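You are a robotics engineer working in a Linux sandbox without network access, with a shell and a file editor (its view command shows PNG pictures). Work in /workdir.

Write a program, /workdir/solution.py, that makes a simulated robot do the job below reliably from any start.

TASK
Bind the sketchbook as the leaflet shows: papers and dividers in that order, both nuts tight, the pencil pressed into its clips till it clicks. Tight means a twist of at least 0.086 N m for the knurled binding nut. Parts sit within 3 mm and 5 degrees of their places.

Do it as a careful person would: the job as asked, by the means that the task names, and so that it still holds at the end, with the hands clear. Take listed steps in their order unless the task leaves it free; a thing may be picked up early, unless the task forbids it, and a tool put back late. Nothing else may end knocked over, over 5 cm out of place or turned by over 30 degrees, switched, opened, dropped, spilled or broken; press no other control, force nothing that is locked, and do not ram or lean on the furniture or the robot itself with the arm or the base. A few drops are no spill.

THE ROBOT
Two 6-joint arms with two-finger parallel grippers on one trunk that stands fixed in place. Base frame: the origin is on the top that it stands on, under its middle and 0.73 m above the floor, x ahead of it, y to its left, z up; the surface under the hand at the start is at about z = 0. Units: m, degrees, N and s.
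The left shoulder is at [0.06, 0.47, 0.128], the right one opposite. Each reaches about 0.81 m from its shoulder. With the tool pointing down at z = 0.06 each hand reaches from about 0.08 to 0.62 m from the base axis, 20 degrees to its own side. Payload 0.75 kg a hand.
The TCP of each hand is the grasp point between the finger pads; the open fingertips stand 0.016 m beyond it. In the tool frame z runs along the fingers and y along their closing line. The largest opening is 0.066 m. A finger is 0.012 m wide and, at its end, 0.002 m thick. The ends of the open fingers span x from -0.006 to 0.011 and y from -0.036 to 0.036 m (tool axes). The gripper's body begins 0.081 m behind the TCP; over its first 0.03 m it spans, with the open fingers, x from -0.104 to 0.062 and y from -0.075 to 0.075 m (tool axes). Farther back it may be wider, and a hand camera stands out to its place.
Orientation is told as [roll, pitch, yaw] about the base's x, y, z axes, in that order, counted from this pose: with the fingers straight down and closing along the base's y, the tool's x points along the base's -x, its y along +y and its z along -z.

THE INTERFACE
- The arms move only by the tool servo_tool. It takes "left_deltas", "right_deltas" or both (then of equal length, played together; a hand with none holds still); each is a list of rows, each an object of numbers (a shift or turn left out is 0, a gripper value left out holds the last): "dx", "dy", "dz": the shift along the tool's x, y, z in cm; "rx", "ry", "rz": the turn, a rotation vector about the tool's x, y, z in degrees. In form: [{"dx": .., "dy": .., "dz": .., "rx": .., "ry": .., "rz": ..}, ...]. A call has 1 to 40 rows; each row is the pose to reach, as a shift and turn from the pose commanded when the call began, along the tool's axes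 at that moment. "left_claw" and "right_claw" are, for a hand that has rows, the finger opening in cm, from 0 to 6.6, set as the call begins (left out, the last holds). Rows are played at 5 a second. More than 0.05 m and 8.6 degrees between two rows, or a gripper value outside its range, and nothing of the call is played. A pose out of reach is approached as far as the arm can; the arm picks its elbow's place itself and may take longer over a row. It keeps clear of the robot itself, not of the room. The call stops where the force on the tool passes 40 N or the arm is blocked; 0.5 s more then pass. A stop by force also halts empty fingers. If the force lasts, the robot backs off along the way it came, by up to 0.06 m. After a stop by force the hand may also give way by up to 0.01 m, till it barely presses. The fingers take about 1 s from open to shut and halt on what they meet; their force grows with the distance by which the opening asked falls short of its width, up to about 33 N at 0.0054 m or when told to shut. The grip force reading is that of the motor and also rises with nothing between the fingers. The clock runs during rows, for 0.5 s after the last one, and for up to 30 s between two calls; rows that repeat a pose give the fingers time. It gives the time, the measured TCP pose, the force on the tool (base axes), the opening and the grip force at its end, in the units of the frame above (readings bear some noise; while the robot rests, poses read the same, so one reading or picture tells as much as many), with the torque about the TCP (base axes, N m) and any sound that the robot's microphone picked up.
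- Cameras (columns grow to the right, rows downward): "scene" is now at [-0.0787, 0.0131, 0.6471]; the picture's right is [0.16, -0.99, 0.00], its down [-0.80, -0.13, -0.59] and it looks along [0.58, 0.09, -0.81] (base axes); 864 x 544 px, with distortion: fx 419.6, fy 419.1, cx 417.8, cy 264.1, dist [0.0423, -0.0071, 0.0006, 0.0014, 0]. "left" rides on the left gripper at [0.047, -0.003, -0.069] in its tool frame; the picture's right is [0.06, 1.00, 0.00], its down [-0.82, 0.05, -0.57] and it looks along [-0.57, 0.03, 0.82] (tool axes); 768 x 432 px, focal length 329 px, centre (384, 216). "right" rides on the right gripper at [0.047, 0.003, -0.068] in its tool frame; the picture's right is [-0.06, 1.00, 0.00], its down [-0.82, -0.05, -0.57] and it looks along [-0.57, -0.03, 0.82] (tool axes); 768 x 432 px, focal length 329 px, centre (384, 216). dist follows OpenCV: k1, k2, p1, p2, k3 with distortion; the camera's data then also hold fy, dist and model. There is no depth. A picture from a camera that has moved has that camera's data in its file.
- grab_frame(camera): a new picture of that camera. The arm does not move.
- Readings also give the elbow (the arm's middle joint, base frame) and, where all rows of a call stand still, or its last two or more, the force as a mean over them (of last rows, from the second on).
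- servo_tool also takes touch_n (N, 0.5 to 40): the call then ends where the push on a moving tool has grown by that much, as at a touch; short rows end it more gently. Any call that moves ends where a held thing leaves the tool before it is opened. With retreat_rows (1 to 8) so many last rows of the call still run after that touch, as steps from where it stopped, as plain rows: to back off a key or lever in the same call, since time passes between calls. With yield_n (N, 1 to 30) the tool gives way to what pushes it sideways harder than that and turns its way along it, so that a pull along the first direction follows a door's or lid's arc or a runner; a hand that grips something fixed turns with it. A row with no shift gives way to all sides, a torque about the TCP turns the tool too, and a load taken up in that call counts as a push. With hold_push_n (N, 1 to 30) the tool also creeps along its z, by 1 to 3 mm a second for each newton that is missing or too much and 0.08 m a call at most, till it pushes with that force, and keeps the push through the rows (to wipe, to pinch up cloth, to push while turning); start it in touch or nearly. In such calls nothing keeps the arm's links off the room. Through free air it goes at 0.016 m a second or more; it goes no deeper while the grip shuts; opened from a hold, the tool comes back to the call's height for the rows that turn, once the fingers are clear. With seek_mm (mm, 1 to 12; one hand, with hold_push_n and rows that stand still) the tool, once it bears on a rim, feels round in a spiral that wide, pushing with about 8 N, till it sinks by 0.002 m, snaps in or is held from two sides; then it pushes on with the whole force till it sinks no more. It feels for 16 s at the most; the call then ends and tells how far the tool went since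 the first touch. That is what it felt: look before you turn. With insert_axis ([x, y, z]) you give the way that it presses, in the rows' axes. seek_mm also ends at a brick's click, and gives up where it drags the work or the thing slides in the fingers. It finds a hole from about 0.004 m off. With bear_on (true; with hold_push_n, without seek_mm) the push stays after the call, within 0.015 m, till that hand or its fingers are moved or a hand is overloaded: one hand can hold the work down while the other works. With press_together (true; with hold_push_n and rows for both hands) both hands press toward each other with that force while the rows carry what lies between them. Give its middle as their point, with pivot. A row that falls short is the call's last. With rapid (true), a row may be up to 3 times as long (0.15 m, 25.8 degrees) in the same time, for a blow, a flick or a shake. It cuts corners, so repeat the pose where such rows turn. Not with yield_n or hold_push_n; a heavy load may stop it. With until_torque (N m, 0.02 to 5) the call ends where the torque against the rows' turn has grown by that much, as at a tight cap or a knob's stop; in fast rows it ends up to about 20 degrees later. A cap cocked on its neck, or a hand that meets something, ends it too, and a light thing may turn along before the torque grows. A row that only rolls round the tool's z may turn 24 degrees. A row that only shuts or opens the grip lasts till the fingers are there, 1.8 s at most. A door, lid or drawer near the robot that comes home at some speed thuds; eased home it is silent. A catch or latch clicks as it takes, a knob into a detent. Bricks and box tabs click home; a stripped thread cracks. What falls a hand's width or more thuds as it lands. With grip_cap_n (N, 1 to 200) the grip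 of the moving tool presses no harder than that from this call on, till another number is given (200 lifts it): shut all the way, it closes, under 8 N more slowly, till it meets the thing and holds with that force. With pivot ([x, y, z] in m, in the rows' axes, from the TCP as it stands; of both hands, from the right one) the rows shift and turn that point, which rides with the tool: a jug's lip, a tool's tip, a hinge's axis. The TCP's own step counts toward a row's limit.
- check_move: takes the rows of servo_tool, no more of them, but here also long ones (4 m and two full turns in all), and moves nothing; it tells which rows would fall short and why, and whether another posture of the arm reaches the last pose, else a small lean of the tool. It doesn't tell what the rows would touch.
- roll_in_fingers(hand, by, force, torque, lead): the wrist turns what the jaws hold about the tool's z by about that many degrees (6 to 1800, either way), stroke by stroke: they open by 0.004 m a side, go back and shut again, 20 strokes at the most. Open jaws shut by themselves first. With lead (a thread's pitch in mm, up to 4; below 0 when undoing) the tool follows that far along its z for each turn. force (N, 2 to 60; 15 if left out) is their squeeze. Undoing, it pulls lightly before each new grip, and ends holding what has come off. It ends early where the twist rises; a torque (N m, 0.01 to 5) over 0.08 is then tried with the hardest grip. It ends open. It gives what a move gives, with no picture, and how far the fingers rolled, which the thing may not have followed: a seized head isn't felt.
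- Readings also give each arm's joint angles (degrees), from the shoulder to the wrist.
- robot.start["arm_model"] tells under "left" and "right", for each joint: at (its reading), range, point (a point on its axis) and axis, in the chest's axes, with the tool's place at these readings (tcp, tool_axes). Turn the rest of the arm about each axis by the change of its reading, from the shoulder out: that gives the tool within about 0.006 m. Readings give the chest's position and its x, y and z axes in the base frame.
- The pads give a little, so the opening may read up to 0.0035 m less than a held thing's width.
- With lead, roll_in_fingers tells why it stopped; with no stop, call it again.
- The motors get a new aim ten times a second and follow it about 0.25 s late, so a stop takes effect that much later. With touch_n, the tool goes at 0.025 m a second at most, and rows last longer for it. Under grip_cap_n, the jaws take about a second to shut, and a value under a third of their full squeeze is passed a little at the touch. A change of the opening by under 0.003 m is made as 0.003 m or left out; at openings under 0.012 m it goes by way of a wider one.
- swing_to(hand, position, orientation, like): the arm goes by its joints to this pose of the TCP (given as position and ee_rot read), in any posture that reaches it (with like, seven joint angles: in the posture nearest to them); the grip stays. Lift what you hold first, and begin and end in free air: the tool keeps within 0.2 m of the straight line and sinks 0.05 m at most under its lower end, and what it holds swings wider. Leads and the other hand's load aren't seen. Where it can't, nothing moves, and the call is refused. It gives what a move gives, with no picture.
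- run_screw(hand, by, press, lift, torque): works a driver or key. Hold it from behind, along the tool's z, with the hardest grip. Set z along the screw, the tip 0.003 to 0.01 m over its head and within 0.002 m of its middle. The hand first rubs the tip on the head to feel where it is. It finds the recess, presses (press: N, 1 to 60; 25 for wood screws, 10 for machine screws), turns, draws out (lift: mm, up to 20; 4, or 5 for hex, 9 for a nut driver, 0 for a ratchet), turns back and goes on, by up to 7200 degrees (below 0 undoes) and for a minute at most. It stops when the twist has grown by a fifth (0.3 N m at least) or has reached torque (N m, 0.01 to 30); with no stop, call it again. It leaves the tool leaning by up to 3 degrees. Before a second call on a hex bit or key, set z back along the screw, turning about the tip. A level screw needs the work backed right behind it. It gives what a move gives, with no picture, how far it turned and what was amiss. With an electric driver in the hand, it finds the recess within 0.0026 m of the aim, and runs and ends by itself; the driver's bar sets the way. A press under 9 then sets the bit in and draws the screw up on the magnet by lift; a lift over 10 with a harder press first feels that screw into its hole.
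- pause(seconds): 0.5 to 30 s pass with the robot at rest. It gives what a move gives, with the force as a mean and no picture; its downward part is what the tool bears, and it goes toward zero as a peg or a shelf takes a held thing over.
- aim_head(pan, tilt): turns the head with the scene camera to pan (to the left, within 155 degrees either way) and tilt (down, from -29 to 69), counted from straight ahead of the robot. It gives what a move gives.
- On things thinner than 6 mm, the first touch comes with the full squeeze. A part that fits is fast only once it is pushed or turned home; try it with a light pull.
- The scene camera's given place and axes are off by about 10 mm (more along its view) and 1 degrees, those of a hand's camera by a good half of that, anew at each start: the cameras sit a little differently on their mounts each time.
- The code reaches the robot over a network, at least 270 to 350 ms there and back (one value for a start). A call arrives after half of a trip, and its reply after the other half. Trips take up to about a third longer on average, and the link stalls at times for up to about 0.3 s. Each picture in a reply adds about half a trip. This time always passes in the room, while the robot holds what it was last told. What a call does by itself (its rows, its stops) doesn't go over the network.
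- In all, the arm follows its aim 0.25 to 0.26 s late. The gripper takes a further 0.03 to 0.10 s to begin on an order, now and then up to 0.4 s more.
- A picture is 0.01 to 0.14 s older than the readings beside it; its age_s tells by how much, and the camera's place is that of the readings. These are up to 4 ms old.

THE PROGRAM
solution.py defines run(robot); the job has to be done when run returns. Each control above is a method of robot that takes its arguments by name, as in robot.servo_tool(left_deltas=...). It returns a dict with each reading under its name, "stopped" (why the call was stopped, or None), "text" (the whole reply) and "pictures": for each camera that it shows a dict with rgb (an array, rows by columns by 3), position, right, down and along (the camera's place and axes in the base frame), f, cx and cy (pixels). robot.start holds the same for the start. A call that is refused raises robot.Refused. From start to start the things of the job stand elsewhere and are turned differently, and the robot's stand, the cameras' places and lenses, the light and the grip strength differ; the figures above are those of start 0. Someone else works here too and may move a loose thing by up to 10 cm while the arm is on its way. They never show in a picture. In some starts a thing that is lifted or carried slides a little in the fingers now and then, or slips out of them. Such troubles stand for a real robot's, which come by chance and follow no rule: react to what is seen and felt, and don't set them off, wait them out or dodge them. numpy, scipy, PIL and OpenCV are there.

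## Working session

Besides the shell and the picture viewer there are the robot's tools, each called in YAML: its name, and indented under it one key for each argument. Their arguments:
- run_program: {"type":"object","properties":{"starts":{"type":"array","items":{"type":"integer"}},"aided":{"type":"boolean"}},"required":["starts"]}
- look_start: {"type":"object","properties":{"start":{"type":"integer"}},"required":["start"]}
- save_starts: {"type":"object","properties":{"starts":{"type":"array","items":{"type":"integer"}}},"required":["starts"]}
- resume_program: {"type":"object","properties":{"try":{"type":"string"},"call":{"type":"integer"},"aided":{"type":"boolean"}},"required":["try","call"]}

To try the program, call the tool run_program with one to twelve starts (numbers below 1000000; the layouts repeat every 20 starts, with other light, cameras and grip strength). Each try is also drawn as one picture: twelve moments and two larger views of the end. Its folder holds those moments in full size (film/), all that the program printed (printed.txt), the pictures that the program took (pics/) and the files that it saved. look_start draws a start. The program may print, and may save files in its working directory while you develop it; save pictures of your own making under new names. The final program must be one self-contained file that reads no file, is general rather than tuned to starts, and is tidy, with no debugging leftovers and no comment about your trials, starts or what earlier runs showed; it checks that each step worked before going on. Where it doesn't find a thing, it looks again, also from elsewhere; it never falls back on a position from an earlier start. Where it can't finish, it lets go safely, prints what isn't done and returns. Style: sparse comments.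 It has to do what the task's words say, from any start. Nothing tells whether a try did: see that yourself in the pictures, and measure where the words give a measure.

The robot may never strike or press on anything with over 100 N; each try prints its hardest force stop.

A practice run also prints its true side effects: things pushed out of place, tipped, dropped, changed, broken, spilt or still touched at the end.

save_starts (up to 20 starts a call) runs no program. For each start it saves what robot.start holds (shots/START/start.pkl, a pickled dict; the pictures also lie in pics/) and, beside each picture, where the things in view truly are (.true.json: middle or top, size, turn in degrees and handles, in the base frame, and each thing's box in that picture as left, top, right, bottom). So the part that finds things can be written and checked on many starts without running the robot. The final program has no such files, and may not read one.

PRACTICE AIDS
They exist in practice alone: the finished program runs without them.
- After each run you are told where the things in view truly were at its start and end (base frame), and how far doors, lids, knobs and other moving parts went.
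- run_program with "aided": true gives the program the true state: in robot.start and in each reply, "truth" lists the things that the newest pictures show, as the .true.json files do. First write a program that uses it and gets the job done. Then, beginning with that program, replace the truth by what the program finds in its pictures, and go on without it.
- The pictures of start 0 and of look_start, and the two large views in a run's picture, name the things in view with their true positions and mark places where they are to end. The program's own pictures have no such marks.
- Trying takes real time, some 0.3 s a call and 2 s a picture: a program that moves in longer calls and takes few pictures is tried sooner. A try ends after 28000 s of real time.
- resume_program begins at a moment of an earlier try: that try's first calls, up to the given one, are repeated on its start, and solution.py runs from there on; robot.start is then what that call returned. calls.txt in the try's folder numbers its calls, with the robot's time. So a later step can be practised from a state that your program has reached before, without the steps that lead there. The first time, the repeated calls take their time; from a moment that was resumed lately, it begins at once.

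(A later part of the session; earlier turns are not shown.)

```bash
cd /workdir && cat src/g_nuts.py
```

```text
TURNING_PLACE = np.array([0.12, 0.2, 0])
TIPS = np.array([[10, 0, 17], [-4, 0, 16]]) * MM
NUT_OPENING, WIDE_OPENING = 33 * MM, 42 * MM
LABEL = box(66 * MM, 20 * MM, 35 * MM, 37 * MM) + EY * 3 * MM
# Where a hand looks for nuts: the side, y and a row of x.
LANES = [(0, 0.2, (0.14, 0.25, 0.36, 0.45)), (0, 0.03, (0.14, 0.25, 0.36)), (0, 0.37, (0.25, 0.36, 0.45)),
         (1, -0.2, (0.14, 0.25, 0.36, 0.45))]


class NutFitting:
    """Finds a nut, stands it upright if need be, and slides it over the plain end of a post."""

    def __init__(self, bench, post):
        self.bench, self.book, self.post = bench, bench.book, post
        self.arm, self.held, self.tried = None, None, False

    def __call__(self, again):
        if again:
            self.bench.square_book(self.bench.left)
            if self.tried and self.sits():
                return
        nut, views = self.search()
        for _ in range(6):
            yaw, lean = self.choose_grip(nut, views)
            self.take(nut, yaw, lean)
            if lean == 0 and tilt_of(nut) < 10 * DEG:
                self.slide_on()
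                return check(self.sits(), 'the nut does not sit on its post')
            nut, views = self.inspect(self.turn(lean, wrap(self.tilt_in(nut, yaw))))
            check(nut is not None, 'the nut rolled away')
        raise Trouble('the nut does not stand upright')

    def look(self):
        """A picture without the posts and the label's letters, which look too much like nuts."""
        view = self.arm.look()
        for part in [LABEL] + [post + box(24 * MM, 24 * MM, 36 * MM, 58 * MM) for post in POSTS]:
            if np.all(apply(inv(view.pose) @ self.book.pose, part)[:, 2] > 0.02):
                view.hide(apply(self.book.pose, part))
        return view

    def search(self):
        bench, refuted = self.bench, []

        def allowed(p):
            return 0.04 < p[0] < bench.leaflet + 0.06 and abs(p[1]) < 0.55
        for side, y, xs in LANES:
            arm, sightings = bench.arms[side], []
            self.arm = arm
            for x in xs:
                bench.travel(arm, hand_down([x, y, 0.18], 0))
                view = self.look()
                sightings += [(score - 0.15 * self.book.covers(T[:3, 3], 15 * MM), T) for score, T in find_nuts(view, allowed)]
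                keep('scan', view)  #D
            log('sightings', *[fmt(s) + fmt(T[:3, 3] * 1e3) for s, T in sorted(sightings, key=lambda m: -m[0])[:8]])  #D
            fresh = 0
            for score, pose in sorted(sightings, key=lambda match: -match[0]):
                if score > 0.18 and fresh < 5 and all(norm((pose[:3, 3] - p)[:2]) > 15 * MM for p in refuted):
                    nut, views = self.inspect(pose[:3, 3])
                    if nut is not None:
                        return nut, views
                    fresh, refuted = fresh + 1, refuted + [pose[:3, 3]]
        raise Trouble('no nut is in sight')

    def inspect(self, near):
        """Looks closely from several sides; gives the pose of the nut near this point, or None, and the pictures."""
        bench, arm, views, score, nut = self.bench, self.arm, [], 0, None
        floors = (0, BOARD) + (self.book.height - 4 * MM,) * bool(self.book.covers(near, 10 * MM))
        for yaw in np.array([-90, 0, -180, 90]) * arm.sign * DEG:
            goal = hand_down([*near[:2], CRUISE], yaw)
            if bench.fits(arm, goal, max(bench.leaflet - 10 * MM, near[0] + 10 * MM)):
                bench.travel(arm, goal)
                views.append(self.look())
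                score, nut = match_nut(views, near, 22 * MM if len(views) == 1 else 14 * MM, floors=floors)
                log('  inspect', score, nut[:3, 3] * 1e3, tilt_of(nut) / DEG, np.arctan2(nut[1, 2], nut[0, 2]) / DEG)  #D
                keep('inspect', views[-1], T=nut, shape='nut_edges')  #D
                near = nut[:3, 3]
                if score < 0.15 or (len(views) > 1 and not 0.22 < score < 0.45):
                    break
        if score < 0.33 + 0.12 * self.book.covers(near, 5 * MM):
            return None, views
        return nut if 10 * DEG < tilt_of(nut) < 170 * DEG else right_way_up(views, nut), views

    @staticmethod
    def tilt_in(nut, yaw):
        """The nut's tilt, signed as the lean of a hand at this yaw."""
        axis = rot(-EZ * yaw) @ nut[:3, 2]
        return np.arctan2(axis[0] + 1e-6, axis[2])

    @staticmethod
    def grip_pose(nut, yaw, lean):
        tool = backed(hand_down(nut[:3, 3], yaw, lean), TIP - 6 * MM)
        short = lowest(nut, NUT_EDGES[:, :3]) + 0.5 * MM - lowest(tool, TIPS)
        return backed(tool, np.clip(short / np.cos(lean), 0, 2.5 * MM))

    def choose_grip(self, nut, views):
        """The yaw and lean at which the fingers have room and that leave the least to turn."""
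        bench, arm, tilt = self.bench, self.arm, tilt_of(nut)
        across = 10 * DEG < tilt < 170 * DEG
        yaws = np.arctan2(nut[1, 2], nut[0, 2]) + np.array([0, np.pi]) if across else np.arange(-180, 180, 15) * DEG
        grips = [(yaw, lean * DEG) for yaw in yaws for lean in (0, -6, 6, -12, 12, -25, 25)]
        if tilt > 170 * DEG and norm((nut[:3, 3] - self.turning_place())[:2]) < 25 * MM:
            grips.append((self.turning_yaw(35 * DEG), 35 * DEG))
        fingers = np.array([[x + 2 * MM + x * up * 45, side * (NUT_OPENING / 2 + y + 0.3 * up * (y > 0)), TIP - up]
                            for x in (-7 * MM, 0, 7 * MM) for y in (-2 * MM, 5 * MM) for side in (1, -1)
                            for up in np.arange(0, 30, 4) * MM])

        def cost(grip):
            tool = self.grip_pose(nut, *grip)
            leaflet = max(bench.leaflet - 5 * MM, nut[0, 3] + 10 * MM)
            if not all(bench.fits(arm, backed(tool, d), leaflet) for d in (0, 0.03)):
                return np.inf
            left_over = abs(self.tilt_in(nut, grip[0]) - grip[1])
            if tilt > 170 * DEG:
                left_over = -DEG * 90 if grip[1] > 30 * DEG else abs(grip[1])
            return 10 * blocked(views, apply(tool, fingers)).mean() + 2 * left_over + 0.05 * abs(arm.solve(tool)[5])
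        costs = [cost(grip) for grip in grips]
        log('  grip', np.array(grips[np.argmin(costs)]) / DEG, min(costs), blocked(views, apply(self.grip_pose(nut, *grips[np.argmin(costs)]), fingers)).mean())  #D
        check(min(costs) < np.inf, 'the nut is out of reach')
        return grips[np.argmin(costs)]

    def take(self, nut, yaw, lean):
        arm = self.arm
        self.bench.travel(arm, backed(self.grip_pose(nut, yaw, lean), 0.028))
        view = arm.look()
        shifts = np.mgrid[-20:21, -20:21, 0:1].T[0] * 0.4 * MM
        scores = nut_scores(view, nut, shifts)
        guess = shifted(nut, shifts[np.unravel_index(np.argmax(scores), scores.shape)])
        found = fit(view, nut_edges, guess, spread(2, 0.5, 0.3, 5), (4, 2.5, 2))
        log('  take', scores.max(), found.share, gap(nut, found.pose) * U6)  #D
        keep('take', view, T=found.pose, shape='nut_edges')  #D
        check(scores.max() > 0.2, 'the nut is not where it was')
        nut = shifted(nut, (found.pose[:3, 3] - nut[:3, 3]) * [1, 1, 0])
        goal = self.grip_pose(nut, yaw, lean)
        arm.grip(NUT_OPENING)
        arm.move(backed(goal, 12 * MM), pace=0.01)
        arm.land(goal, tolerance=0.5 * MM, short=0.5 * MM, above=3 * MM if lean else 6 * MM)
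        log('  at', arm.miss(goal) * U6)  #D
        self.held = inv(arm.tool) @ nut
        self.held[1, 3] = 0
        arm.seize(2 * NUT_RADIUS, 200, 'nut')
        arm.move(backed(arm.tool, 0.035), pace=0.012)

    def turning_place(self):
        return TURNING_PLACE * [1, self.arm.sign, 1]

    def turning_yaw(self, lean):
        """The yaw at which a hand with this lean has its body over the bare strip of table in front of the robot."""
        yaws = self.arm.sign * np.array([65, 45, 25]) * DEG + np.pi * (lean > 0)
        place = self.turning_place() + EZ * TIP
        return next((yaw for yaw in yaws if self.bench.fits(self.arm, hand_down(place, yaw, lean), np.inf)), yaws[-1])

    def turn(self, lean, tilt):
        """Sets the nut down with the hand leaning the other way, so that it ends nearer to upright; gives the place."""
        arm, place = self.arm, self.turning_place()
        after = np.clip(lean - tilt, -40 * DEG, 35 * DEG)
        if abs(wrap(tilt + after - lean)) > 110 * DEG:
            after = lean
        tool = hand_down([0, 0, 0], self.turning_yaw(after), after)
        low = min(lowest(tool @ self.held, NUT_EDGES[:, :3]), lowest(tool, TIPS))
        goal = shifted(tool, place - (tool @ self.held)[:3, 3] * [1, 1, 0] + EZ * (0.5 * MM - low))
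        self.bench.travel(arm, shifted(goal, EZ * 0.02))
        arm.land(goal, tolerance=3 * MM)
        log('  turned', lean / DEG, after / DEG, tilt / DEG, arm.miss(goal) * U6)  #D
        keep('turn', arm.look(), T=arm.tool @ self.held, shape='nut_edges')  #D
        arm.release(NUT_OPENING - 4 * MM)
        keep('turn', arm.look())  #D
        arm.grip(OPEN)
        arm.move(backed(arm.tool, 0.04), pace=0.012)
        return place + EZ * NUT_FOOT

    def see_held(self):
        arm, view = self.arm, self.arm.look()
        guesses = [arm.tool @ nudged(self.held, np.r_[0, 0, 0, EY * lean * DEG]) for lean in (0, -20, 20)]
        found = fit_nut(view, guesses, spread(2, 0.7, 8, 0.01))
        log('  nut held', found.share, (inv(arm.tool) @ found.pose)[:3, 3] * 1e3, tilt_of(found.pose) / DEG, relief(view, found.pose))  #D
        keep('nut held', view, T=found.pose, shape='lambda e: NUT_FACE')  #D
        check(abs(arm.opening - 2 * NUT_RADIUS) < 3 * MM and found.share > 0.4, 'the nut is not in the fingers')
        check(relief(view, found.pose) < 0.09, 'the nut is upside down')
        view.hide(apply(found.pose, NUT_EDGES[:, :3]))
        self.held = inv(arm.tool) @ found.pose
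        return view

    def over(self, z, aside=0.0):
        """The tool's pose that has the nut upright, with its foot this far over the top of the post."""
        book, arm = self.book, self.arm
        hand = hand_down([0, 0, 0], yaw_of(book.pose) + np.pi * (arm.sign < 0))
        axis = (hand @ self.held)[:3, 2]
        if axis[2] < np.cos(6 * DEG):
            hand = frame([0, 0, 0], rot(np.cross(axis, EZ))) @ hand
        foot = apply(book.pose, POSTS[self.post] + [aside * arm.sign, 0, POST_TOP + z])
        return shifted(hand, foot - apply(hand @ self.held, -EZ * NUT_FOOT))

    def miss(self):
        return apply(inv(self.book.pose) @ self.arm.tool @ self.held, -EZ * NUT_FOOT) - POSTS[self.post] - EZ * POST_TOP

    def slide_on(self):
        """Sets the nut on the post and feels for the bore. Once it has sunk to the thread it can't be lifted off."""
        arm, book = self.arm, self.book
        self.bench.travel(arm, self.over(10 * MM, 10 * MM), 0.09)
        for _ in range(4):
            arm.move(self.over(8 * MM, 10 * MM), pace=0.01)
            self.bench.see_posts(self.see_held(), [self.post])
            foot = apply(self.held, -EZ * NUT_FOOT)
            arm.move(self.over(6 * MM), pace=0.01)
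            arm.line_up(self.over(0), foot, 0.4 * MM, (2.5 * MM, 8 * MM), 6)
            source, arm.source, self.tried = arm.source, None, True
            arm.sink(apply(self.over(-5.5 * MM), foot)[2], foot)
            log('  sunk', self.miss() * 1e3)  #D
            if self.miss()[2] > -4.5 * MM:
                arm.wiggle()
                log('  wiggled', self.miss() * 1e3)  #D
            if self.miss()[2] > -3 * MM:
                arm.seek()
                log('  sought', self.miss() * 1e3, arm.reply['stopped'])  #D
            if self.miss()[2] < -3 * MM:
                break
            arm.move(raised(arm.tool, 0.085), pace=0.01)
            arm.source = source
            arm.resync()
            book.pose = level(book.pose, 0)
        else:
            raise Trouble('the nut does not go onto its post')
        arm.release(NUT_OPENING)
        arm.move(raised(arm.tool, 0.1), pace=0.015)
        arm.resync()
        arm.grip(OPEN)
        book.pose = level(book.pose, 0)

    def sits(self):
        """Looks whether the nut is on its post; if so the book notes it."""
        arm, book = self.arm, self.book
        at = apply(book.pose, POSTS[self.post] + EZ * (POST_TOP + 3 * MM))
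        self.bench.travel(arm, hand_down(at + EZ * 0.037, yaw_of(book.pose) + np.pi * (arm.sign < 0)))
        nut = see_nut_on(arm, at, 2)
        sits = nut is not None and norm(nut - at) < 6 * MM
        if sits:
            book.nuts[self.post] = at[2]
        return sits


def see_nut_on(arm, near, doubt):
    """The middle of an upright nut near this point, whose height is known to within doubt millimetres, or None."""
    view = arm.look()
    shifts = np.mgrid[-20:21, -20:21, 0:1].T[0] * 0.45 * MM
    scores = nut_scores(view, frame(near), shifts)
    best = near + shifts[np.unravel_index(np.argmax(scores), scores.shape)]
    guesses = [frame(p + EZ * z * doubt * MM) for p in (best, near) for z in (0, -1, 1)]
    found = fit_nut(view, guesses, spread(3, doubt, 0.5, 0.01))
    log('  nut on', scores.max(), found.share, found.pose[:3, 3] * 1e3)  #D
    keep('nut on', view, T=found.pose, shape='lambda e: NUT_FACE')  #D
    return found.pose[:3, 3] if scores.max() > 0.3 and found.share > 0.55 else None


PITCH = 0.8 * MM
TIGHT = 0.086
# A nut that is set on its post spins freely for more turns than these.
FREE_TURNS = 5.7


class Screwing:
    """Spins a nut down in long strokes, and tightens it while the other hand keeps the book from turning along."""

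    def __init__(self, bench, post):
        self.bench, self.book, self.post = bench, bench.book, post
        self.arm, self.holder = bench.arms[post], bench.arms[1 - post]
        self.free, self.twists = FREE_TURNS * 2 * np.pi, []

    def grip_pose(self, nut, clear, ahead):
        """The fingertips clear the strip by so much, and the nut lies so far ahead of the wrist's axis."""
        return frame([*nut[:2], self.book.height + clear + TIP], self.arm.tool[:3, :3]) @ frame(-EX * ahead)

    def straddle(self, roll, clear, ahead=0.0):
        """Comes down round the nut with the last joint at this angle."""
        arm, book = self.arm, self.book
        near = apply(book.pose, POSTS[self.post] + EZ * book.nuts[self.post])
        q = arm.solve(hand_down([*near[:2], 0.095], yaw_of(book.pose) + np.pi * (arm.sign < 0)))
        check(q is not None, 'the nut is out of reach')
        above = arm.fk(np.r_[q[:5], roll] + arm.errors[:6])
        if norm(arm.miss(above)[:2]) > 0.08:
            arm.move(shifted(above, EY * arm.sign * 0.08))
        arm.move(above)
        arm.swing(arm.q)
        arm.grip(WIDE_OPENING)
        nut = see_nut_on(arm, near, 0.7)
        check(nut is not None, 'the nut is not on its post')
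        arm.land(self.grip_pose(nut, clear, ahead), tolerance=MM)

    def centre(self, clear, ahead=0.0):
        """Looks at the nut between the open fingers and brings the hand back to it; gives its height."""
        arm = self.arm
        nut = see_nut_on(arm, np.r_[arm.tool[:2, 3], self.book.nuts[self.post]], 1)
        check(nut is not None, 'the nut is not between the fingers')
        goal = self.grip_pose(nut, clear, ahead)
        log('    off', arm.miss(goal)[:3] * 1e3)  #D
        if norm(arm.miss(goal)[:3]) > 1.6 * MM:
            arm.move(goal, pace=0.005)
        return nut[2]

    def stroke(self, end, pace, push):
        arm = self.arm
        twist = arm.roll(end, 0, pace, push)
        log('    spun', twist, arm.opening * 1e3, arm.tool[:3, 3] * 1e3, truth('knurl', 'back'))  #D
        check(abs(arm.opening - 2 * NUT_RADIUS) < 3 * MM, 'the fingers lost the nut')
        return twist

    def run_down(self, again):
        """Bears lightly on the nut, so that the hand follows the thread and the book stays on the table."""
        arm, clear = self.arm, 5.5 * MM
        end = arm.clockwise * (arm.limits[5, 1] - 4 * DEG)
        self.bench.square_book(arm)
        self.bench.park(self.holder)
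        self.straddle(arm.q[5], clear)
        while self.free > DEG:
            sweep = min(self.free, 2 * abs(end))
            arm.roll(end - arm.clockwise * sweep, WIDE_OPENING)
            self.centre(clear)
            self.free -= sweep
            self.book.nuts[self.post] -= PITCH * sweep / (2 * np.pi)
            self.stroke(end, 23 * DEG, 11)
        arm.grip(WIDE_OPENING)
        arm.move(raised(arm.tool, 0.1), pace=0.015)
        arm.roll(0, OPEN)

    def hold_book(self):
        """Comes round the far end of the book, leaning away from the other hand."""
        holder = self.holder
        self.bench.square_book(holder, 7 * DEG)
        end = turned(self.book.pose, holder.sign > 0)
        goal = backed(end @ hand_down([70 * MM, 0, 22 * MM], 0, 30 * DEG), TIP)
        holder.move(raised(holder.tool, 0.1), shifted(goal, EZ * 0.07))
        holder.move(shifted(goal, EZ * 0.03), goal, pace=0.012)
        log('  holder', holder.miss(goal) * U6)  #D
        check(norm(holder.miss(goal)[:3]) < 8 * MM, 'the fingers did not pass round the book')

    def tighten(self, again):
        """Turns till three strokes have taken the twist that counts as tight, beyond what the wrist takes idly."""
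        arm, holder, clear, ahead = self.arm, self.holder, 3 * MM, 2 * MM
        away_from_holder, seated, idle = arm.limits[5, 1] - 62 * DEG, self.book.height + NUT_FOOT, []
        self.hold_book()
        self.straddle(away_from_holder, clear, ahead)
        while len(self.twists) < 3:
            check(len(idle) < 12, 'the nut does not come tight')
            start, end = away_from_holder + arm.clockwise * np.array([-1, 1]) * (30 if self.twists else 54) * DEG
            idle.append(arm.roll(start, WIDE_OPENING, 10 * DEG))
            if len(idle) == 1:
                holder.grip(0, 20)
                check(abs(holder.opening - WIDTH) < 4 * MM, 'the fingers missed the book')
            down = self.centre(clear, ahead) < seated + 2 * MM
            twist = self.stroke(end, 10 * DEG, 0) - np.median(idle)
            log('    net', twist, idle[-1], down)  #D
            if twist > TIGHT and down:
                self.twists.append(twist)
        print(f'the {arm.side} nut took a twist of {max(self.twists):.2f} N m')
        arm.grip(WIDE_OPENING)
        holder.grip(OPEN)
        arm.move(raised(arm.tool, 0.1), pace=0.015)
        holder.move(backed(holder.tool, 0.06), pace=0.02)
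```

```bash
cd /workdir && cat src/h_pencil.py src/z_main.py dev/dbg.py; cat dev/lib.py; ls runs | tail -30; ls runs/042_start23 | head
```

```text
class Clipping:
    """Lays the pencil on its clips, tip toward the tabs, and presses it in."""

    def __init__(self, bench):
        self.bench, self.book = bench, bench.book
        self.arm, self.held = bench.left, None

    def __call__(self, again):
        self.bench.square_book(self.arm)
        lies = self.see_on_book() if self.held is not None else None
        for _ in range(4):
            if self.in_place(lies, 3 * MM if self.clicked() else 2 * MM):
                if self.clicked() or self.press():
                    return check(self.in_place(self.see_on_book(), 3 * MM), 'the pencil is not in its place')
            self.pick(self.find() if lies is None else self.book.pose @ lies)
            self.lay()
            lies = self.see_on_book()
        raise Trouble('the pencil does not click into its clips')

    @staticmethod
    def in_place(lies, within):
        return lies is not None and np.abs(lies[:3, 3] - CLIPPED)[:2].max() < within and abs(yaw_of(lies)) < 3 * DEG

    def clicked(self):
        return self.held is not None and any(sound in self.arm.heard for sound in ('snap', 'click'))

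    def look_across(self, thing):
        """A picture in which a long thing runs from side to side, so that both its ends show."""
        bench, arm = self.bench, self.arm
        ways = [hand_down([*thing[:2, 3], 0.11], yaw_of(thing) + k * 90 * DEG) @ frame(-EX * 0.012) for k in (1, -1)]
        ways = [T for T in ways if bench.fits(arm, T, bench.leaflet)]
        check(ways, 'the pencil is out of reach')
        bench.travel(arm, min(ways, key=lambda T: abs(arm.solve(T)[5])))
        return arm.look()

    def find(self):
        bench = self.bench
        bench.survey()
        score, pencil = find_pencil(bench.scene, np.array([0.3, 0, 0.025]), (0.24, 0.52), np.arange(-90, 90, 2) * DEG, 2 * MM)
        log('pencil', score, pencil[:3, 3] * 1e3, yaw_of(pencil) / DEG)  #D
        check(score > 0.3, 'the pencil is not in sight')
        self.arm = bench.nearer(pencil[:3, 3])
        view, yaws = self.look_across(pencil), yaw_of(pencil) + np.arange(-8, 8.5) * DEG

        def match(z):
            score, guess = find_pencil(view, np.r_[pencil[:2, 3], z], (0.04, 0.04), yaws)
            return score, fit_pencil(view, guess, spread(8, 4, 0.5, 3))
        rough = max((match(z * MM)[1] for z in (4, 13, 22, 29, 42)), key=lambda found: found.share)
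        score, found = match(rough.pose[2, 3])
        log('  pencil', score, found.share, rough.pose[2, 3] * 1e3, found.pose[:3, 3] * 1e3, rotvec(found.pose[:3, :3]) / DEG)  #D
        keep('pencil', view, T=found.pose, shape='pencil_outline')  #D
        check(score > 0.3 and found.share > 0.55, 'the pencil is not where it was')
        return level(found.pose, max(found.pose[2, 3], PENCIL_RADIUS))

    def pick(self, pencil):
        arm = self.arm

        def grip_pose():
            below = min(4.5 * MM, pencil[2, 3] - 0.5 * MM)
            return hand_down(pencil[:3, 3] + EZ * (TIP - below), yaw_of(turned(pencil, arm.sign < 0)))
        self.bench.travel(arm, shifted(grip_pose(), EZ * 0.028))
        view = arm.look()
        found = fit_pencil(view, pencil, spread(3, 0.5, 0.5, 3))
        log('  along', found.share, gap(pencil, found.pose) * U6)  #D
        keep('pencil', view, T=found.pose, shape='pencil_outline')  #D
        check(found.share > 0.5, 'the pencil is not where it was')
        pencil = level(found.pose, pencil[2, 3])
        arm.grip(20 * MM)
        arm.land(grip_pose(), short=0.5 * MM)
        log('  at', arm.miss(grip_pose()) * U6)  #D
        self.held = inv(arm.tool) @ pencil
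        self.held[1, 3], arm.heard = 0, ''
        arm.seize(2 * PENCIL_RADIUS, 200, 'pencil')

    def over(self, z):
        return self.book.pose @ frame(CLIPPED + EZ * z) @ inv(self.held)

    def see_held(self):
        arm, view = self.arm, self.arm.look()
        found = fit_pencil(view, arm.tool @ self.held, spread(1, 1.5, 2, 2))
        log('  held', found.share, gap(self.held, inv(arm.tool) @ found.pose) * U6)  #D
        keep('pencil held', view, T=found.pose, shape='pencil_outline')  #D
        check(arm.opening > 4 * MM and found.share > 0.4, 'the pencil is not in the fingers')
        view.hide(apply(found.pose, PENCIL_BOX))
        return view

    def lay(self):
        arm, book = self.arm, self.book
        self.bench.travel(arm, self.over(55 * MM) @ frame(EX * 0.05), 0.09)
        self.bench.see_book(arm, view=self.see_held())
        arm.move(self.over(16 * MM), pace=0.015)
        view = self.see_held()
        found = fit(view, book.shape, book.pose, spread(2, 1, 0.5, 1), (6, 3.5, 2.5))
        log('  close', found.share, gap(book.pose, found.pose) * U6)  #D
        keep('close', view, T=found.pose, n=8, nuts=dict(book.nuts))  #D
        book.pose = level(found.pose, 0)
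        goal = self.over(2 * MM)
        arm.land(goal, self.held[:3, 3], 0.5 * MM, 1.5 * MM, 12 * MM)
        log('  laid', arm.miss(goal) * U6, truth('pencil', 'front'))  #D
        arm.release(18 * MM)
        arm.move(raised(arm.tool, 0.085), pace=0.012)
        arm.grip(OPEN)

    def see_on_book(self):
        """The pencil's pose in the book's frame if it lies about along its clips; else None."""
        view = self.look_across(self.book.pose)
        self.bench.see_book(self.arm, view=view)
        wish = self.book.pose @ frame(CLIPPED)
        score, guess = find_pencil(view, wish[:3, 3], (0.025, 0.025), yaw_of(wish) + np.arange(-10, 10.5) * DEG)
        found = fit_pencil(view, guess, spread(3, 0.5, 0.3, 2))
        pose = inv(self.book.pose) @ found.pose
        log('  on book', score, found.share, pose[:3, 3] * 1e3, rotvec(pose[:3, :3]) / DEG, truth('pencil', 'front'))  #D
        keep('on book', view, T=found.pose, shape='pencil_outline')  #D
        return level(pose, pose[2, 3]) if score > 0.4 and found.share > 0.55 else None

    def press(self):
        """Presses ever harder with the ends of both fingers, which lie across the pencil; gives whether it clicked."""
        arm = self.arm
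        tips, hand = np.array([3.5 * MM, 0, TIP]), frame([0, 0, 0], arm.tool[:3, :3])
        goal = shifted(hand, apply(self.book.pose, CLIPPED + EZ * PENCIL_RADIUS) - apply(hand, tips))
        arm.grip(16 * MM)
        arm.land(goal, tips, 1.5 * MM, 2 * MM)
        for push in (16, 24, 31):
            if not self.clicked():
                arm.press(push)
                log('  press', push, arm.miss(goal, tips) * U6, arm.reply[arm.side + '_force'], truth('pencil'))  #D
        arm.move(shifted(arm.tool, EZ * 0.03), pace=0.01)
        arm.grip(OPEN)
        return self.clicked()


def steps(bench):
    leaves = [Leaf('white block', 'white', 8 * MM, 20), Leaf('red divider', 'red', 2 * MM, 8, tab=True),
              Leaf('brown block', 'brown', 8 * MM, 20), Leaf('yellow divider', 'yellow', 2 * MM, 8, tab=True),
              Leaf('black block', 'black', 8 * MM, 20), Leaf('front cover', 'blue', 4 * MM, 20),
              Leaf('spine strip', 'walnut', 4 * MM, 20, 16 * MM)]
    nuts = [(side, NutFitting(bench, post), Screwing(bench, post)) for post, side in enumerate(('left', 'right'))]
    return ([('laying out the back cover', lambda again: bench.set_up())]
            + [(f'stacking the {leaf.name}', Stacking(bench, leaf)) for leaf in leaves]
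            + [(f'fitting the {side} nut', fitting) for side, fitting, _ in nuts]
            + [(f'running the {side} nut down', screwing.run_down) for side, _, screwing in nuts]
            + [(f'tightening the {side} nut', screwing.tighten) for side, _, screwing in nuts]
            + [('clipping the pencil in', Clipping(bench))])


def work(bench, todo):
    """Does the steps in order, each in up to five attempts; gives those that are left undone."""
    for k, (name, step) in enumerate(todo):
        for attempt in range(5):
            try:
                step(attempt > 0)
                mark(bench, name)  #D
                break
            except (Trouble, bench.robot.Refused) as trouble:
                print(f'{name}: {trouble}')
                bench.let_go()
        else:
            return todo[k:]
    return []


def run(robot):
    bench = Bench(robot)
    bench.wake()
    undone = work(bench, steps(bench))
    for arm in bench.arms:
        with suppress(Trouble, robot.Refused):
            bench.park(arm)
    print('not done: ' + ', '.join(name for name, _ in undone) if undone else 'the sketchbook is bound')


import pickle,time
T0=time.time(); TIMES=[]; WALL=[70*60]
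U6=np.r_[[1e3]*3,[1/DEG]*3]
np.set_printoptions(precision=2, suppress=True, linewidth=220)
SAVE=[]; LOG=[]; CLOCK=[None]
def keep(tag,view,**k):
    SAVE.append(dict(tag=tag,png=cv2.imencode('.jpg',view.rgb.astype(np.uint8),[cv2.IMWRITE_JPEG_QUALITY,95,cv2.IMWRITE_JPEG_SAMPLING_FACTOR,cv2.IMWRITE_JPEG_SAMPLING_FACTOR_444])[1],pose=view.pose,free=cv2.imencode('.png',view.free.astype(np.uint8))[1],f=view.focal,c=view.centre,dist=view.dist,**k))
def fmt(x):
    if isinstance(x,(float,np.floating)): return '%.2f'%x
    if isinstance(x,(list,tuple)) and len(x) and isinstance(x[0],(float,np.floating)): x=np.array(x)
    if isinstance(x,np.ndarray): return '['+' '.join('%.2f'%v if abs(v)<10 else '%.1f'%v for v in x.ravel())+']'
    return str(x)
def log(*a):
    t=max(a.reply['time_s'] for a in CLOCK[0].arms) if CLOCK[0] else 0
    LOG.append('%4.0f %4.1fm #%d '%(t,(time.time()-T0)/60,len(SAVE))+' '.join(fmt(x) for x in a))
_run=run; _init=Bench.__init__; _print=print
def print(*a): log('PRINT',*a); _print(*a)
def init(self,robot): _init(self,robot); CLOCK[0]=self
Bench.__init__=init
TRACE=[]; _play=Arm.play
def play(self,aims,**k):
    a0,q0=self.aim.copy(),self.q.copy()
    try: return _play(self,aims,**k)
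    finally: TRACE.append(dict(side=self.side,t=self.reply['time_s'],a0=a0,q0=q0,aims=np.array(aims),q=self.q.copy(),slack=self.slack(self.q),opt=list(k),tool=self.tool,F=self.reply[self.side+'_force']))
Arm.play=play
CALLS=[0]; TRUTH={}; MARKS={}; RESUME=None
class Proxy:
    def __init__(s,r): s._r=r
    def __getattr__(s,n):
        f=getattr(s._r,n)
        if n in('start','Refused') or not callable(f): return f
        def call(**k):
            if time.time()-T0>WALL[0]: raise KeyboardInterrupt('wall')
            CALLS[0]+=1; t=time.time(); r=f(**k); TIMES.append('%d %s %.1f %.1f'%(CALLS[0],n,r['time_s'] if 'time_s' in r else -1,time.time()-t))
            for t in r.get('truth',None) or []: TRUTH[t['name']+(str(np.round(t['centre'],2)) if 'nut' in t['name'] else '')]=t
            if r.get('truth'): LAST.clear(); LAST.update({t['name']+str(i):t for i,t in enumerate(r['truth'])})
            return r
        return call
def dump(o):
    if isinstance(o,(Bench,Arm,Book,Leaf)):
        if id(o) in DUMPED: return {'@ref':id(o)}
        DUMPED.add(id(o)); return {'@':type(o).__name__,'@id':id(o),'d':{k:dump(v) for k,v in o.__dict__.items() if k!='robot'}}
    if isinstance(o,View): return {'@view':dict(png=cv2.imencode('.png',o.rgb.astype(np.uint8))[1].tobytes(),pose=o.pose,f=o.focal,c=o.centre,dist=o.dist)}
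    if isinstance(o,list): return [dump(x) for x in o]
    if isinstance(o,dict): return {k:dump(v) for k,v in o.items() if k!='pictures'}
    return o
def load(o,robot,seen):
    if isinstance(o,dict) and '@view' in o:
        d=o['@view']; return View(dict(rgb=cv2.imdecode(np.frombuffer(d['png'],np.uint8),-1),f=d['f'][0],fy=d['f'][1],cx=d['c'][0]+.5,cy=d['c'][1]+.5,dist=d['dist']),d['pose'])
    if isinstance(o,dict) and '@ref' in o: return seen[o['@ref']]
    if isinstance(o,dict) and '@' in o:
        x=seen[o['@id']]=object.__new__(globals()[o['@']]); x.robot=robot
        for k,v in o['d'].items(): x.__dict__[k]=load(v,robot,seen)
        return x
    if isinstance(o,list): return [load(x,robot,seen) for x in o]
    if isinstance(o,dict): return {k:load(v,robot,seen) for k,v in o.items()}
    return o
DUMPED=set()
def truth(*names): return [(k[:6],t['centre'],t['yaw']) for k,t in LAST.items() if any(n in k for n in names)]
LAST={}
def mark(job,name):
    DUMPED.clear(); MARKS[name]=dict(call=CALLS[0],state=dump(job),truth=dict(TRUTH)); log('MARK',name,'call',CALLS[0])
def run(robot):
    global T0; robot.start; T0=time.time()
    robot=Proxy(robot)
    try:
        if RESUME:
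            import base64; m=pickle.loads(base64.b64decode(RESUME)); CALLS[0]=m['call']; TRUTH.update(m['truth'])
            job=CLOCK[0]=load(m['state'],robot,{})
            for a in job.arms: a.heard=''; a.take(robot.start)
            if 'bare' in job.book.__dict__: b=job.book.__dict__.pop('bare'); job.book.nuts={k:0.0528 for k in (0,1) if k not in b}
            resumed(job)
        else: _run(robot)
    except BaseException:
        import traceback; LOG.append(traceback.format_exc()); raise
    finally:
        open('times.txt','w').write('\n'.join(TIMES)+'\n'); LOG.append('wall %s %s'%(time.ctime(T0),time.ctime()))
        pickle.dump(MARKS,open('marks.pkl','wb')); pickle.dump(TRACE,open('trace.pkl','wb')); pickle.dump(SAVE,open('views.pkl','wb')); open('log.txt','w').write('\n'.join(LOG)+'\n')
import pickle,glob,sys,time,os
open('/tmp/all.py','w').write(''.join(open(f).read() for f in sorted(glob.glob('/workdir/src/*.py')))); exec(compile(open('/tmp/all.py').read(),'/tmp/all.py','exec'))
np.set_printoptions(precision=2,suppress=True,linewidth=200)
class R_: pass
U6=np.r_[[1e3]*3,[1/DEG]*3]
def draw(view,items,gamma=0.75,scale=1):
    im=(np.clip(view.rgb[:,:,::-1]/255.,0,1)**gamma*255).astype(np.uint8).copy()
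    im[view.free<0.5]=(im[view.free<0.5]*0.75).astype(np.uint8)
    im=cv2.resize(im,None,fx=scale,fy=scale,interpolation=cv2.INTER_CUBIC)
    for shape,T in items:
        r=shape(apply(inv(T),view.eye)); uv=(view.pixel(apply(T,r[:,:3]))+0.5)*scale-0.5
        for u in uv: cv2.circle(im,tuple(np.round(u*4).astype(int)),4,(255,0,255),-1,cv2.LINE_AA,2)
    return im
def mont(ims,nc,out='/workdir/v/a.png',sc=1):
    ims=list(ims)
    while len(ims)%nc: ims.append(ims[0]*0)
    m=np.vstack([np.hstack(ims[i:i+nc]) for i in range(0,len(ims),nc)])
    cv2.imwrite(out,cv2.resize(m,None,fx=sc,fy=sc,interpolation=cv2.INTER_AREA))
def plot(series,w=480,h=320,title=''):
    im=np.full((h,w,3),255,np.uint8); X=np.concatenate([np.asarray(s[0],float) for s in series]); Y=np.concatenate([np.asarray(s[1],float) for s in series])
    x0,x1,y0,y1=X.min(),X.max()+1e-9,Y.min(),Y.max()+1e-9
    for k,(x,y) in enumerate(series):
        c=[(200,0,0),(0,0,200),(0,150,0),(0,0,0),(200,0,200)][k%5]
        P=np.c_[40+(np.asarray(x)-x0)/(x1-x0)*(w-50),h-20-(np.asarray(y)-y0)/(y1-y0)*(h-40)].astype(np.int32)
        cv2.polylines(im,[P],False,c,1,cv2.LINE_AA)
        for p in P: cv2.circle(im,tuple(int(v) for v in p),2,c,-1)
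    for t,p in (('%.2f'%y1,(0,24)),('%.2f'%y0,(0,h-22)),('%.2f'%x0,(40,h-4)),('%.2f'%x1,(w-50,h-4)),(title,(w//2,12))): cv2.putText(im,t,p,0,0.4,(0,0,0))
    return im
def log(*a): print(*a)
def keep(*a,**k): pass
def views(run=None): return pickle.load(open((run or last())+'/views.pkl','rb'))
def unkeep(d):
    if 'png' in d: d=dict(d,rgb=cv2.imdecode(d['png'],-1),free=cv2.imdecode(d['free'],-1))
    v=View(dict(rgb=d['rgb'],f=d['f'][0],fy=d['f'][1],cx=d['c'][0]+.5,cy=d['c'][1]+.5,dist=d.get('dist',np.zeros(5))),d['pose']); v.free=d['free'].astype('f4'); return v
def crop(v,items,at,scale=6,size=(384,384),gamma=0.75):
    u=np.round(v.pixel(at)).astype(int); w,h=size[0]//scale,size[1]//scale; x0,y0=u[0]-w//2,u[1]-h//2
    im=(np.clip(v.rgb[:,:,::-1]/255.,0,1)**gamma*255).astype(np.uint8); im=cv2.copyMakeBorder(im,400,400,400,400,0)
    x0=np.clip(x0,-399,v.rgb.shape[1]+399-w); y0=np.clip(y0,-399,v.rgb.shape[0]+399-h)
    im=cv2.resize(im[y0+400:y0+400+h,x0+400:x0+400+w],size,interpolation=cv2.INTER_CUBIC)
    for k,(shape,T) in enumerate(items):
        r=shape(apply(inv(T),v.eye)); uv=(v.pixel(apply(T,r[:,:3]))-[x0,y0]+0.5)*np.array(size)/[w,h]-0.5
        for p in uv: cv2.circle(im,tuple(np.round(p*4).astype(int)),5,[(255,0,255),(0,0,255),(255,255,0)][k%3],-1,cv2.LINE_AA,2)
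    return im
def last(): return sorted(glob.glob('/workdir/runs/*'))[-1]
def mark(*a): pass
040_start28
040_start30
040_start31
040_start34
040_start38
040_start39
041_start1
041_start10
041_start14
041_start15
041_start18
041_start19
041_start27
041_start28
041_start30
041_start39
041_start7
041_start8
042_start20
042_start21
042_start22
042_start23
042_start24
042_start25
042_start26
042_start29
042_start32
042_start35
042_start36
042_start37
calls.txt
film
film.png
log.txt
marks.pkl
pics
printed.txt
solution.py
times.txt
trace.pkl
```

```bash
cd /workdir && ls -la runs/042_start*/views.pkl | awk '{print $5,$9}'; ls runs/*/views.pkl | wc -l; cat dev/show2.py; grep -n -E "pencil|on book|along|laid|press|HEARD|close" runs/042_start23/log.txt | tail -50; grep -E "on book|PRINT.*pencil" runs/042_start2[0-26-9]/log.txt runs/042_start25/log.txt runs/042_start3*/log.txt
```

```text
10943350 runs/042_start20/views.pkl
13708554 runs/042_start21/views.pkl
15882933 runs/042_start22/views.pkl
17872881 runs/042_start23/views.pkl
6225051 runs/042_start24/views.pkl
11334375 runs/042_start25/views.pkl
10807667 runs/042_start26/views.pkl
10806719 runs/042_start29/views.pkl
13463341 runs/042_start32/views.pkl
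15336510 runs/042_start35/views.pkl
11261174 runs/042_start36/views.pkl
8517356 runs/042_start37/views.pkl
76
exec(open('/workdir/dev/lib.py').read())
# usage: show2.py RUNPREFIX ncols scale start:idx ...
ims=[]; C={}
r=R_(); r.start=pickle.load(open('/workdir/shots/0/start.pkl','rb')); j=Bench(r); j.leaves=[s.leaf for _,s in steps(j)[1:8]]; L={l.name:l for l in j.leaves}
for a in sys.argv[4:]:
    s,ks=a.split(':')
    if s not in C: C={s:views('/workdir/runs/%s_start%s'%(sys.argv[1],s))}
    for k in ks.split(','):
        zoom=k.endswith('z'); d=C[s][int(k.rstrip('z'))]; v=unkeep(d); items=[]
        if 'leaf' in d: items=[(L[d['leaf']].shape,d['T'])]
        elif 'n' in d:
            b=Book(); b.leaves+=j.leaves[:d['n']-1]; b.nuts=d.get('nuts',{}); items=[(b.shape,d['T'])]
        elif 'shape' in d: items=[(eval(d['shape']),T) for T in np.reshape(d['T'],(-1,4,4))]
        im=crop(v,items,d['T'][:3,3],3,(768,432)) if zoom else cv2.resize(draw(v,items),(768,432))
        cv2.putText(im,s+':'+k+' '+d['tag'],(4,20),0,0.8,(0,255,255),2); ims.append(im)
mont(ims,int(sys.argv[2]),sc=float(sys.argv[3]))
246:1256 41.9m #120   laid [0.43 0.71 -1.39 0.18 -0.04 0.25] []
248:1268 42.0m #121   on book 0.70 0.79 [0.07 -14.9 42.1] [-0.00 -0.01 -0.11] []
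249:1277 42.4m #122   press 16 [2.40 0.34 -0.35 -0.31 -0.30 -0.10] [0.60 -1.40 14.5] []
250:1279 42.6m #122   press 24 [2.64 0.55 -0.17 -0.32 -0.39 -0.20] [-0.60 2.60 22.8] []
251:1281 42.7m #122   press 31 [2.74 0.69 -0.05 -0.22 -0.39 -0.20] [1.30 -2.00 31.1] []
252:1291 43.0m #122   along 0.62 [-0.71 -0.88 0.19 -0.03 -0.00 0.27]
254:1306 43.2m #123   seized pencil 6.80 33.00
258:1312 43.4m #126   close 0.69 [-1.39 0.33 0.97 0.42 0.29 -0.99]
259:1321 43.5m #127   laid [0.52 0.13 -1.00 -0.50 -0.30 -0.08] []
261:1333 43.7m #128   on book 0.78 0.65 [-15.9 -15.2 42.0] [-0.01 0.00 179.9] []
262:1339 43.8m #129   along 0.68 [-0.48 -0.84 0.26 0.06 0.00 -0.21]
264:1352 44.4m #130   seized pencil 6.80 33.10
268:1366 44.7m #133   close 0.71 [-0.74 0.19 1.30 0.54 0.44 -0.81]
269:1379 45.0m #134   laid [-0.08 -0.56 -0.19 -0.44 -0.62 -0.18] []
271:1390 45.2m #135   on book 0.70 0.75 [-1.61 -15.0 41.9] [-0.00 -0.01 -0.00] []
272:1390 45.2m #136 PRINT clipping the pencil in: the pencil does not click into its clips
275:1417 45.5m #138   on book 0.80 0.74 [-1.60 -15.0 42.1] [0.00 0.00 -0.06] []
276:1428 45.8m #139   press 16 [-0.19 1.42 -0.45 0.20 -0.20 -0.19] [0.20 0.80 12.5] []
277:1430 46.0m #139 HEARD snap
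278:1430 46.0m #139   press 24 [-0.05 1.34 -0.36 0.20 -0.30 -0.29] [-1.40 4.60 17.3] []
280:1436 46.2m #140   on book 0.31 0.77 [-0.50 -15.0 42.1] [0.00 -0.01 0.02] []
281:1436 46.2m #141 PRINT clipping the pencil in: the pencil is not in its place
284:1462 46.5m #143   on book 0.29 0.76 [-0.37 -14.9 41.9] [0.00 -0.03 0.39] []
286:1471 46.6m #145 pencil 0.84 [204.3 56.5 25.0] -88.00
287:1479 46.7m #145   pencil 0.55 0.66 20.02 [241.6 50.3 25.0] [0.01 0.01 -89.5]
288:1485 46.8m #146   along 0.64 [0.03 0.93 -0.05 0.01 0.00 0.03]
290:1510 50.6m #147   seized pencil 0.00 26.00
291:1510 50.6m #147 PRINT clipping the pencil in: the fingers missed the pencil
294:1532 50.9m #149   on book 0.45 0.78 [-0.34 -14.8 42.2] [0.00 0.03 0.30] []
295:1545 51.1m #150   press 16 [1.78 0.99 -0.39 -0.30 -0.22 0.20] [-0.60 0.50 12.5] []
296:1547 51.2m #150   press 24 [2.02 1.20 -0.41 -0.30 -0.32 0.20] [-2.80 9.50 15.8] []
297:1548 51.4m #150   press 31 [2.21 1.29 -0.31 -0.30 -0.32 0.20] [2.50 -1.40 30.4] []
298:1558 51.6m #150   along 0.63 [-0.44 -0.76 0.30 -0.02 -0.00 0.00]
300:1569 51.9m #151   seized pencil 6.80 33.20
303:1571 52.2m #153 PRINT clipping the pencil in: the book is not where it was
306:1599 53.1m #155   on book 0.63 0.80 [-0.46 -14.9 41.9] [-0.00 -0.02 0.00] []
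307:1610 53.3m #156   press 16 [0.50 0.70 -0.48 0.09 -0.20 -0.09] [-1.20 2.30 11.5] []
308:1612 53.5m #156   press 24 [0.79 0.75 -0.29 0.19 -0.41 -0.09] [2.70 -9.00 27.4] []
309:1613 53.7m #156   press 31 [1.18 0.85 -0.19 0.19 -0.40 -0.09] [4.10 -10.9 34.5] []
310:1624 53.9m #156   along 0.56 [-0.46 -0.83 0.23 0.01 -0.00 -0.19]
312:1638 54.2m #157   seized pencil 6.80 32.20
316:1644 54.8m #160   close 0.33 [-1.04 0.42 1.80 0.25 -0.03 -0.07]
317:1652 55.5m #161   laid [0.47 0.73 -0.23 0.48 0.04 0.04] []
319:1664 55.7m #162   on book 0.27 0.83 [-15.5 -14.9 42.1] [0.03 0.00 -180.0] []
321:1672 55.8m #164 pencil 0.85 [194.3 72.5 25.0] -88.00
322:1680 55.9m #164   pencil 0.55 0.64 22.93 [234.5 64.7 23.4] [-0.01 -0.01 -89.4]
323:1687 56.0m #165   along 0.57 [0.18 -0.78 -0.01 -0.00 0.00 -0.12]
325:1711 59.7m #166   seized pencil 0.00 24.20
326:1711 59.7m #166 PRINT clipping the pencil in: the fingers missed the pencil
327:1731 61.2m #166 PRINT not done: clipping the pencil in
runs/042_start20/log.txt:1480 64.2m #137   on book 0.67 0.96 [-0.91 -14.3 41.8] [-0.00 -0.03 -0.20] []
runs/042_start20/log.txt:1497 64.6m #139   on book 0.66 0.96 [-0.78 -14.4 42.0] [0.00 -0.01 -0.20] []
runs/042_start21/log.txt:1284 46.5m #124   on book 0.67 0.76 [-2.39 -16.5 41.5] [-0.00 -0.05 0.66] []
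runs/042_start21/log.txt:1332 47.3m #131   on book 0.68 0.80 [-1.00 -15.0 41.5] [-0.00 -0.06 -0.52] []
runs/042_start21/log.txt:1350 48.0m #133   on book 0.64 0.73 [-0.49 -16.1 41.6] [-0.00 -0.02 0.28] []
runs/042_start22/log.txt:1508 63.2m #158   on book 0.79 0.89 [-0.34 -14.2 41.9] [0.00 -0.02 -0.07] []
runs/042_start22/log.txt:1528 63.6m #160   on book 0.73 0.89 [-0.39 -14.6 42.1] [0.00 -0.01 -0.06] []
runs/042_start26/log.txt:1322 69.0m #131   on book 0.76 0.72 [-1.79 -14.4 41.9] [-0.00 -0.01 0.27] []
runs/042_start26/log.txt:1340 69.5m #133   on book 0.33 0.75 [-15.4 -14.7 42.1] [0.02 0.00 -179.7] []
runs/042_start26/log.txt:1340 69.5m #134 PRINT clipping the pencil in: the pencil is not in its place
runs/042_start26/log.txt:1366 69.7m #136   on book 0.74 0.88 [-0.25 -14.8 42.3] [0.00 0.01 0.35] []
runs/042_start26/log.txt:1368 69.8m #138   on book 0.49 0.81 [-0.42 -14.7 42.0] [-0.00 -0.01 0.26] []
runs/042_start29/log.txt:1112 38.8m #112   on book 0.67 0.71 [-1.41 -15.0 41.3] [-0.00 -0.10 -0.01] []
runs/042_start29/log.txt:1130 39.2m #114   on book 0.72 0.70 [-0.69 -15.2 41.5] [-0.00 -0.09 -0.06] []
runs/042_start25/log.txt:1189 38.5m #118   on book 0.67 0.75 [0.33 -14.4 42.1] [0.00 0.01 0.32] []
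runs/042_start25/log.txt:1208 39.1m #120   on book 0.77 0.84 [-0.62 -14.1 42.3] [-0.00 -0.01 0.10] []
runs/042_start32/log.txt:1148 20.6m #130 PRINT not done: fitting the left nut, fitting the right nut, running the left nut down, running the right nut down, tightening the left nut, tightening the right nut, clipping the pencil in
runs/042_start35/log.txt:1389 52.7m #131   on book 0.84 0.97 [-15.1 -14.2 42.0] [-0.02 0.00 179.9] []
runs/042_start35/log.txt:1440 53.8m #138   on book 0.69 0.95 [-14.6 -14.5 42.0] [-0.01 0.00 179.8] []
runs/042_start35/log.txt:1490 54.7m #145   on book 0.67 0.91 [-0.84 -14.6 42.0] [-0.00 -0.02 -0.23] []
runs/042_start35/log.txt:1507 55.0m #147   on book 0.82 0.90 [-0.81 -14.2 41.9] [-0.00 -0.03 -0.23] []
runs/042_start36/log.txt:1304 50.1m #132   on book 0.84 0.75 [-1.77 -16.9 41.8] [0.00 -0.02 -0.42] []
runs/042_start36/log.txt:1324 50.9m #134   on book 0.83 0.69 [-0.71 -16.6 41.8] [0.00 -0.01 -0.47] []
runs/042_start37/log.txt: 883 18.4m #90 PRINT not done: running the left nut down, running the right nut down, tightening the left nut, tightening the right nut, clipping the pencil in
```

```bash
cd /workdir && grep -n -E " pencil | pencil$|along" runs/042_start23/log.txt | head -5;  grep -n -E " pencil |along|laid" runs/042_start35/log.txt; python dev/show2.py 042 3 0.8 23:121,128,135,140,162,145 35:131,138,145
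```

```text
227:1147 40.2m #107 pencil 0.85 [395.5 246.3 25.0] 2.00
228:1155 40.3m #107   pencil 0.67 0.94 28.43 [389.3 239.4 28.5] [0.00 -0.08 0.54]
229:1162 40.4m #108   along 0.93 [0.09 -0.93 0.59 -0.00 0.01 -0.21]
231:1174 40.5m #109   seized pencil 6.80 33.20
239:1210 41.1m #115   along 0.59 [-0.26 -0.93 0.09 0.02 0.00 -0.22]
262:1328 51.8m #124 pencil 0.88 [363.5 155.5 25.0] -4.00
263:1337 51.9m #124   pencil 0.66 0.95 30.99 [362.8 150.4 30.9] [0.00 -0.01 -7.78]
264:1343 52.0m #125   along 0.99 [0.64 -0.67 0.55 0.01 0.03 0.17]
266:1357 52.2m #126   seized pencil 7.00 32.90
271:1378 52.5m #130   laid [-0.07 0.39 -1.28 0.16 -0.11 -0.02] []
274:1395 52.8m #132   along 0.64 [0.02 -1.09 0.05 0.00 0.00 -0.22]
276:1405 53.2m #133   seized pencil 7.00 33.20
281:1428 53.7m #137   laid [-0.12 0.80 -0.90 -0.02 -0.35 -0.13] []
284:1446 53.9m #139   along 0.65 [-0.09 -1.14 0.16 0.03 0.00 -0.24]
286:1456 54.0m #140   seized pencil 7.00 32.60
291:1479 54.5m #144   laid [0.03 -0.67 1.02 -0.40 -0.49 -0.08] []
298:1507 55.0m #148 MARK clipping the pencil in call 695
```

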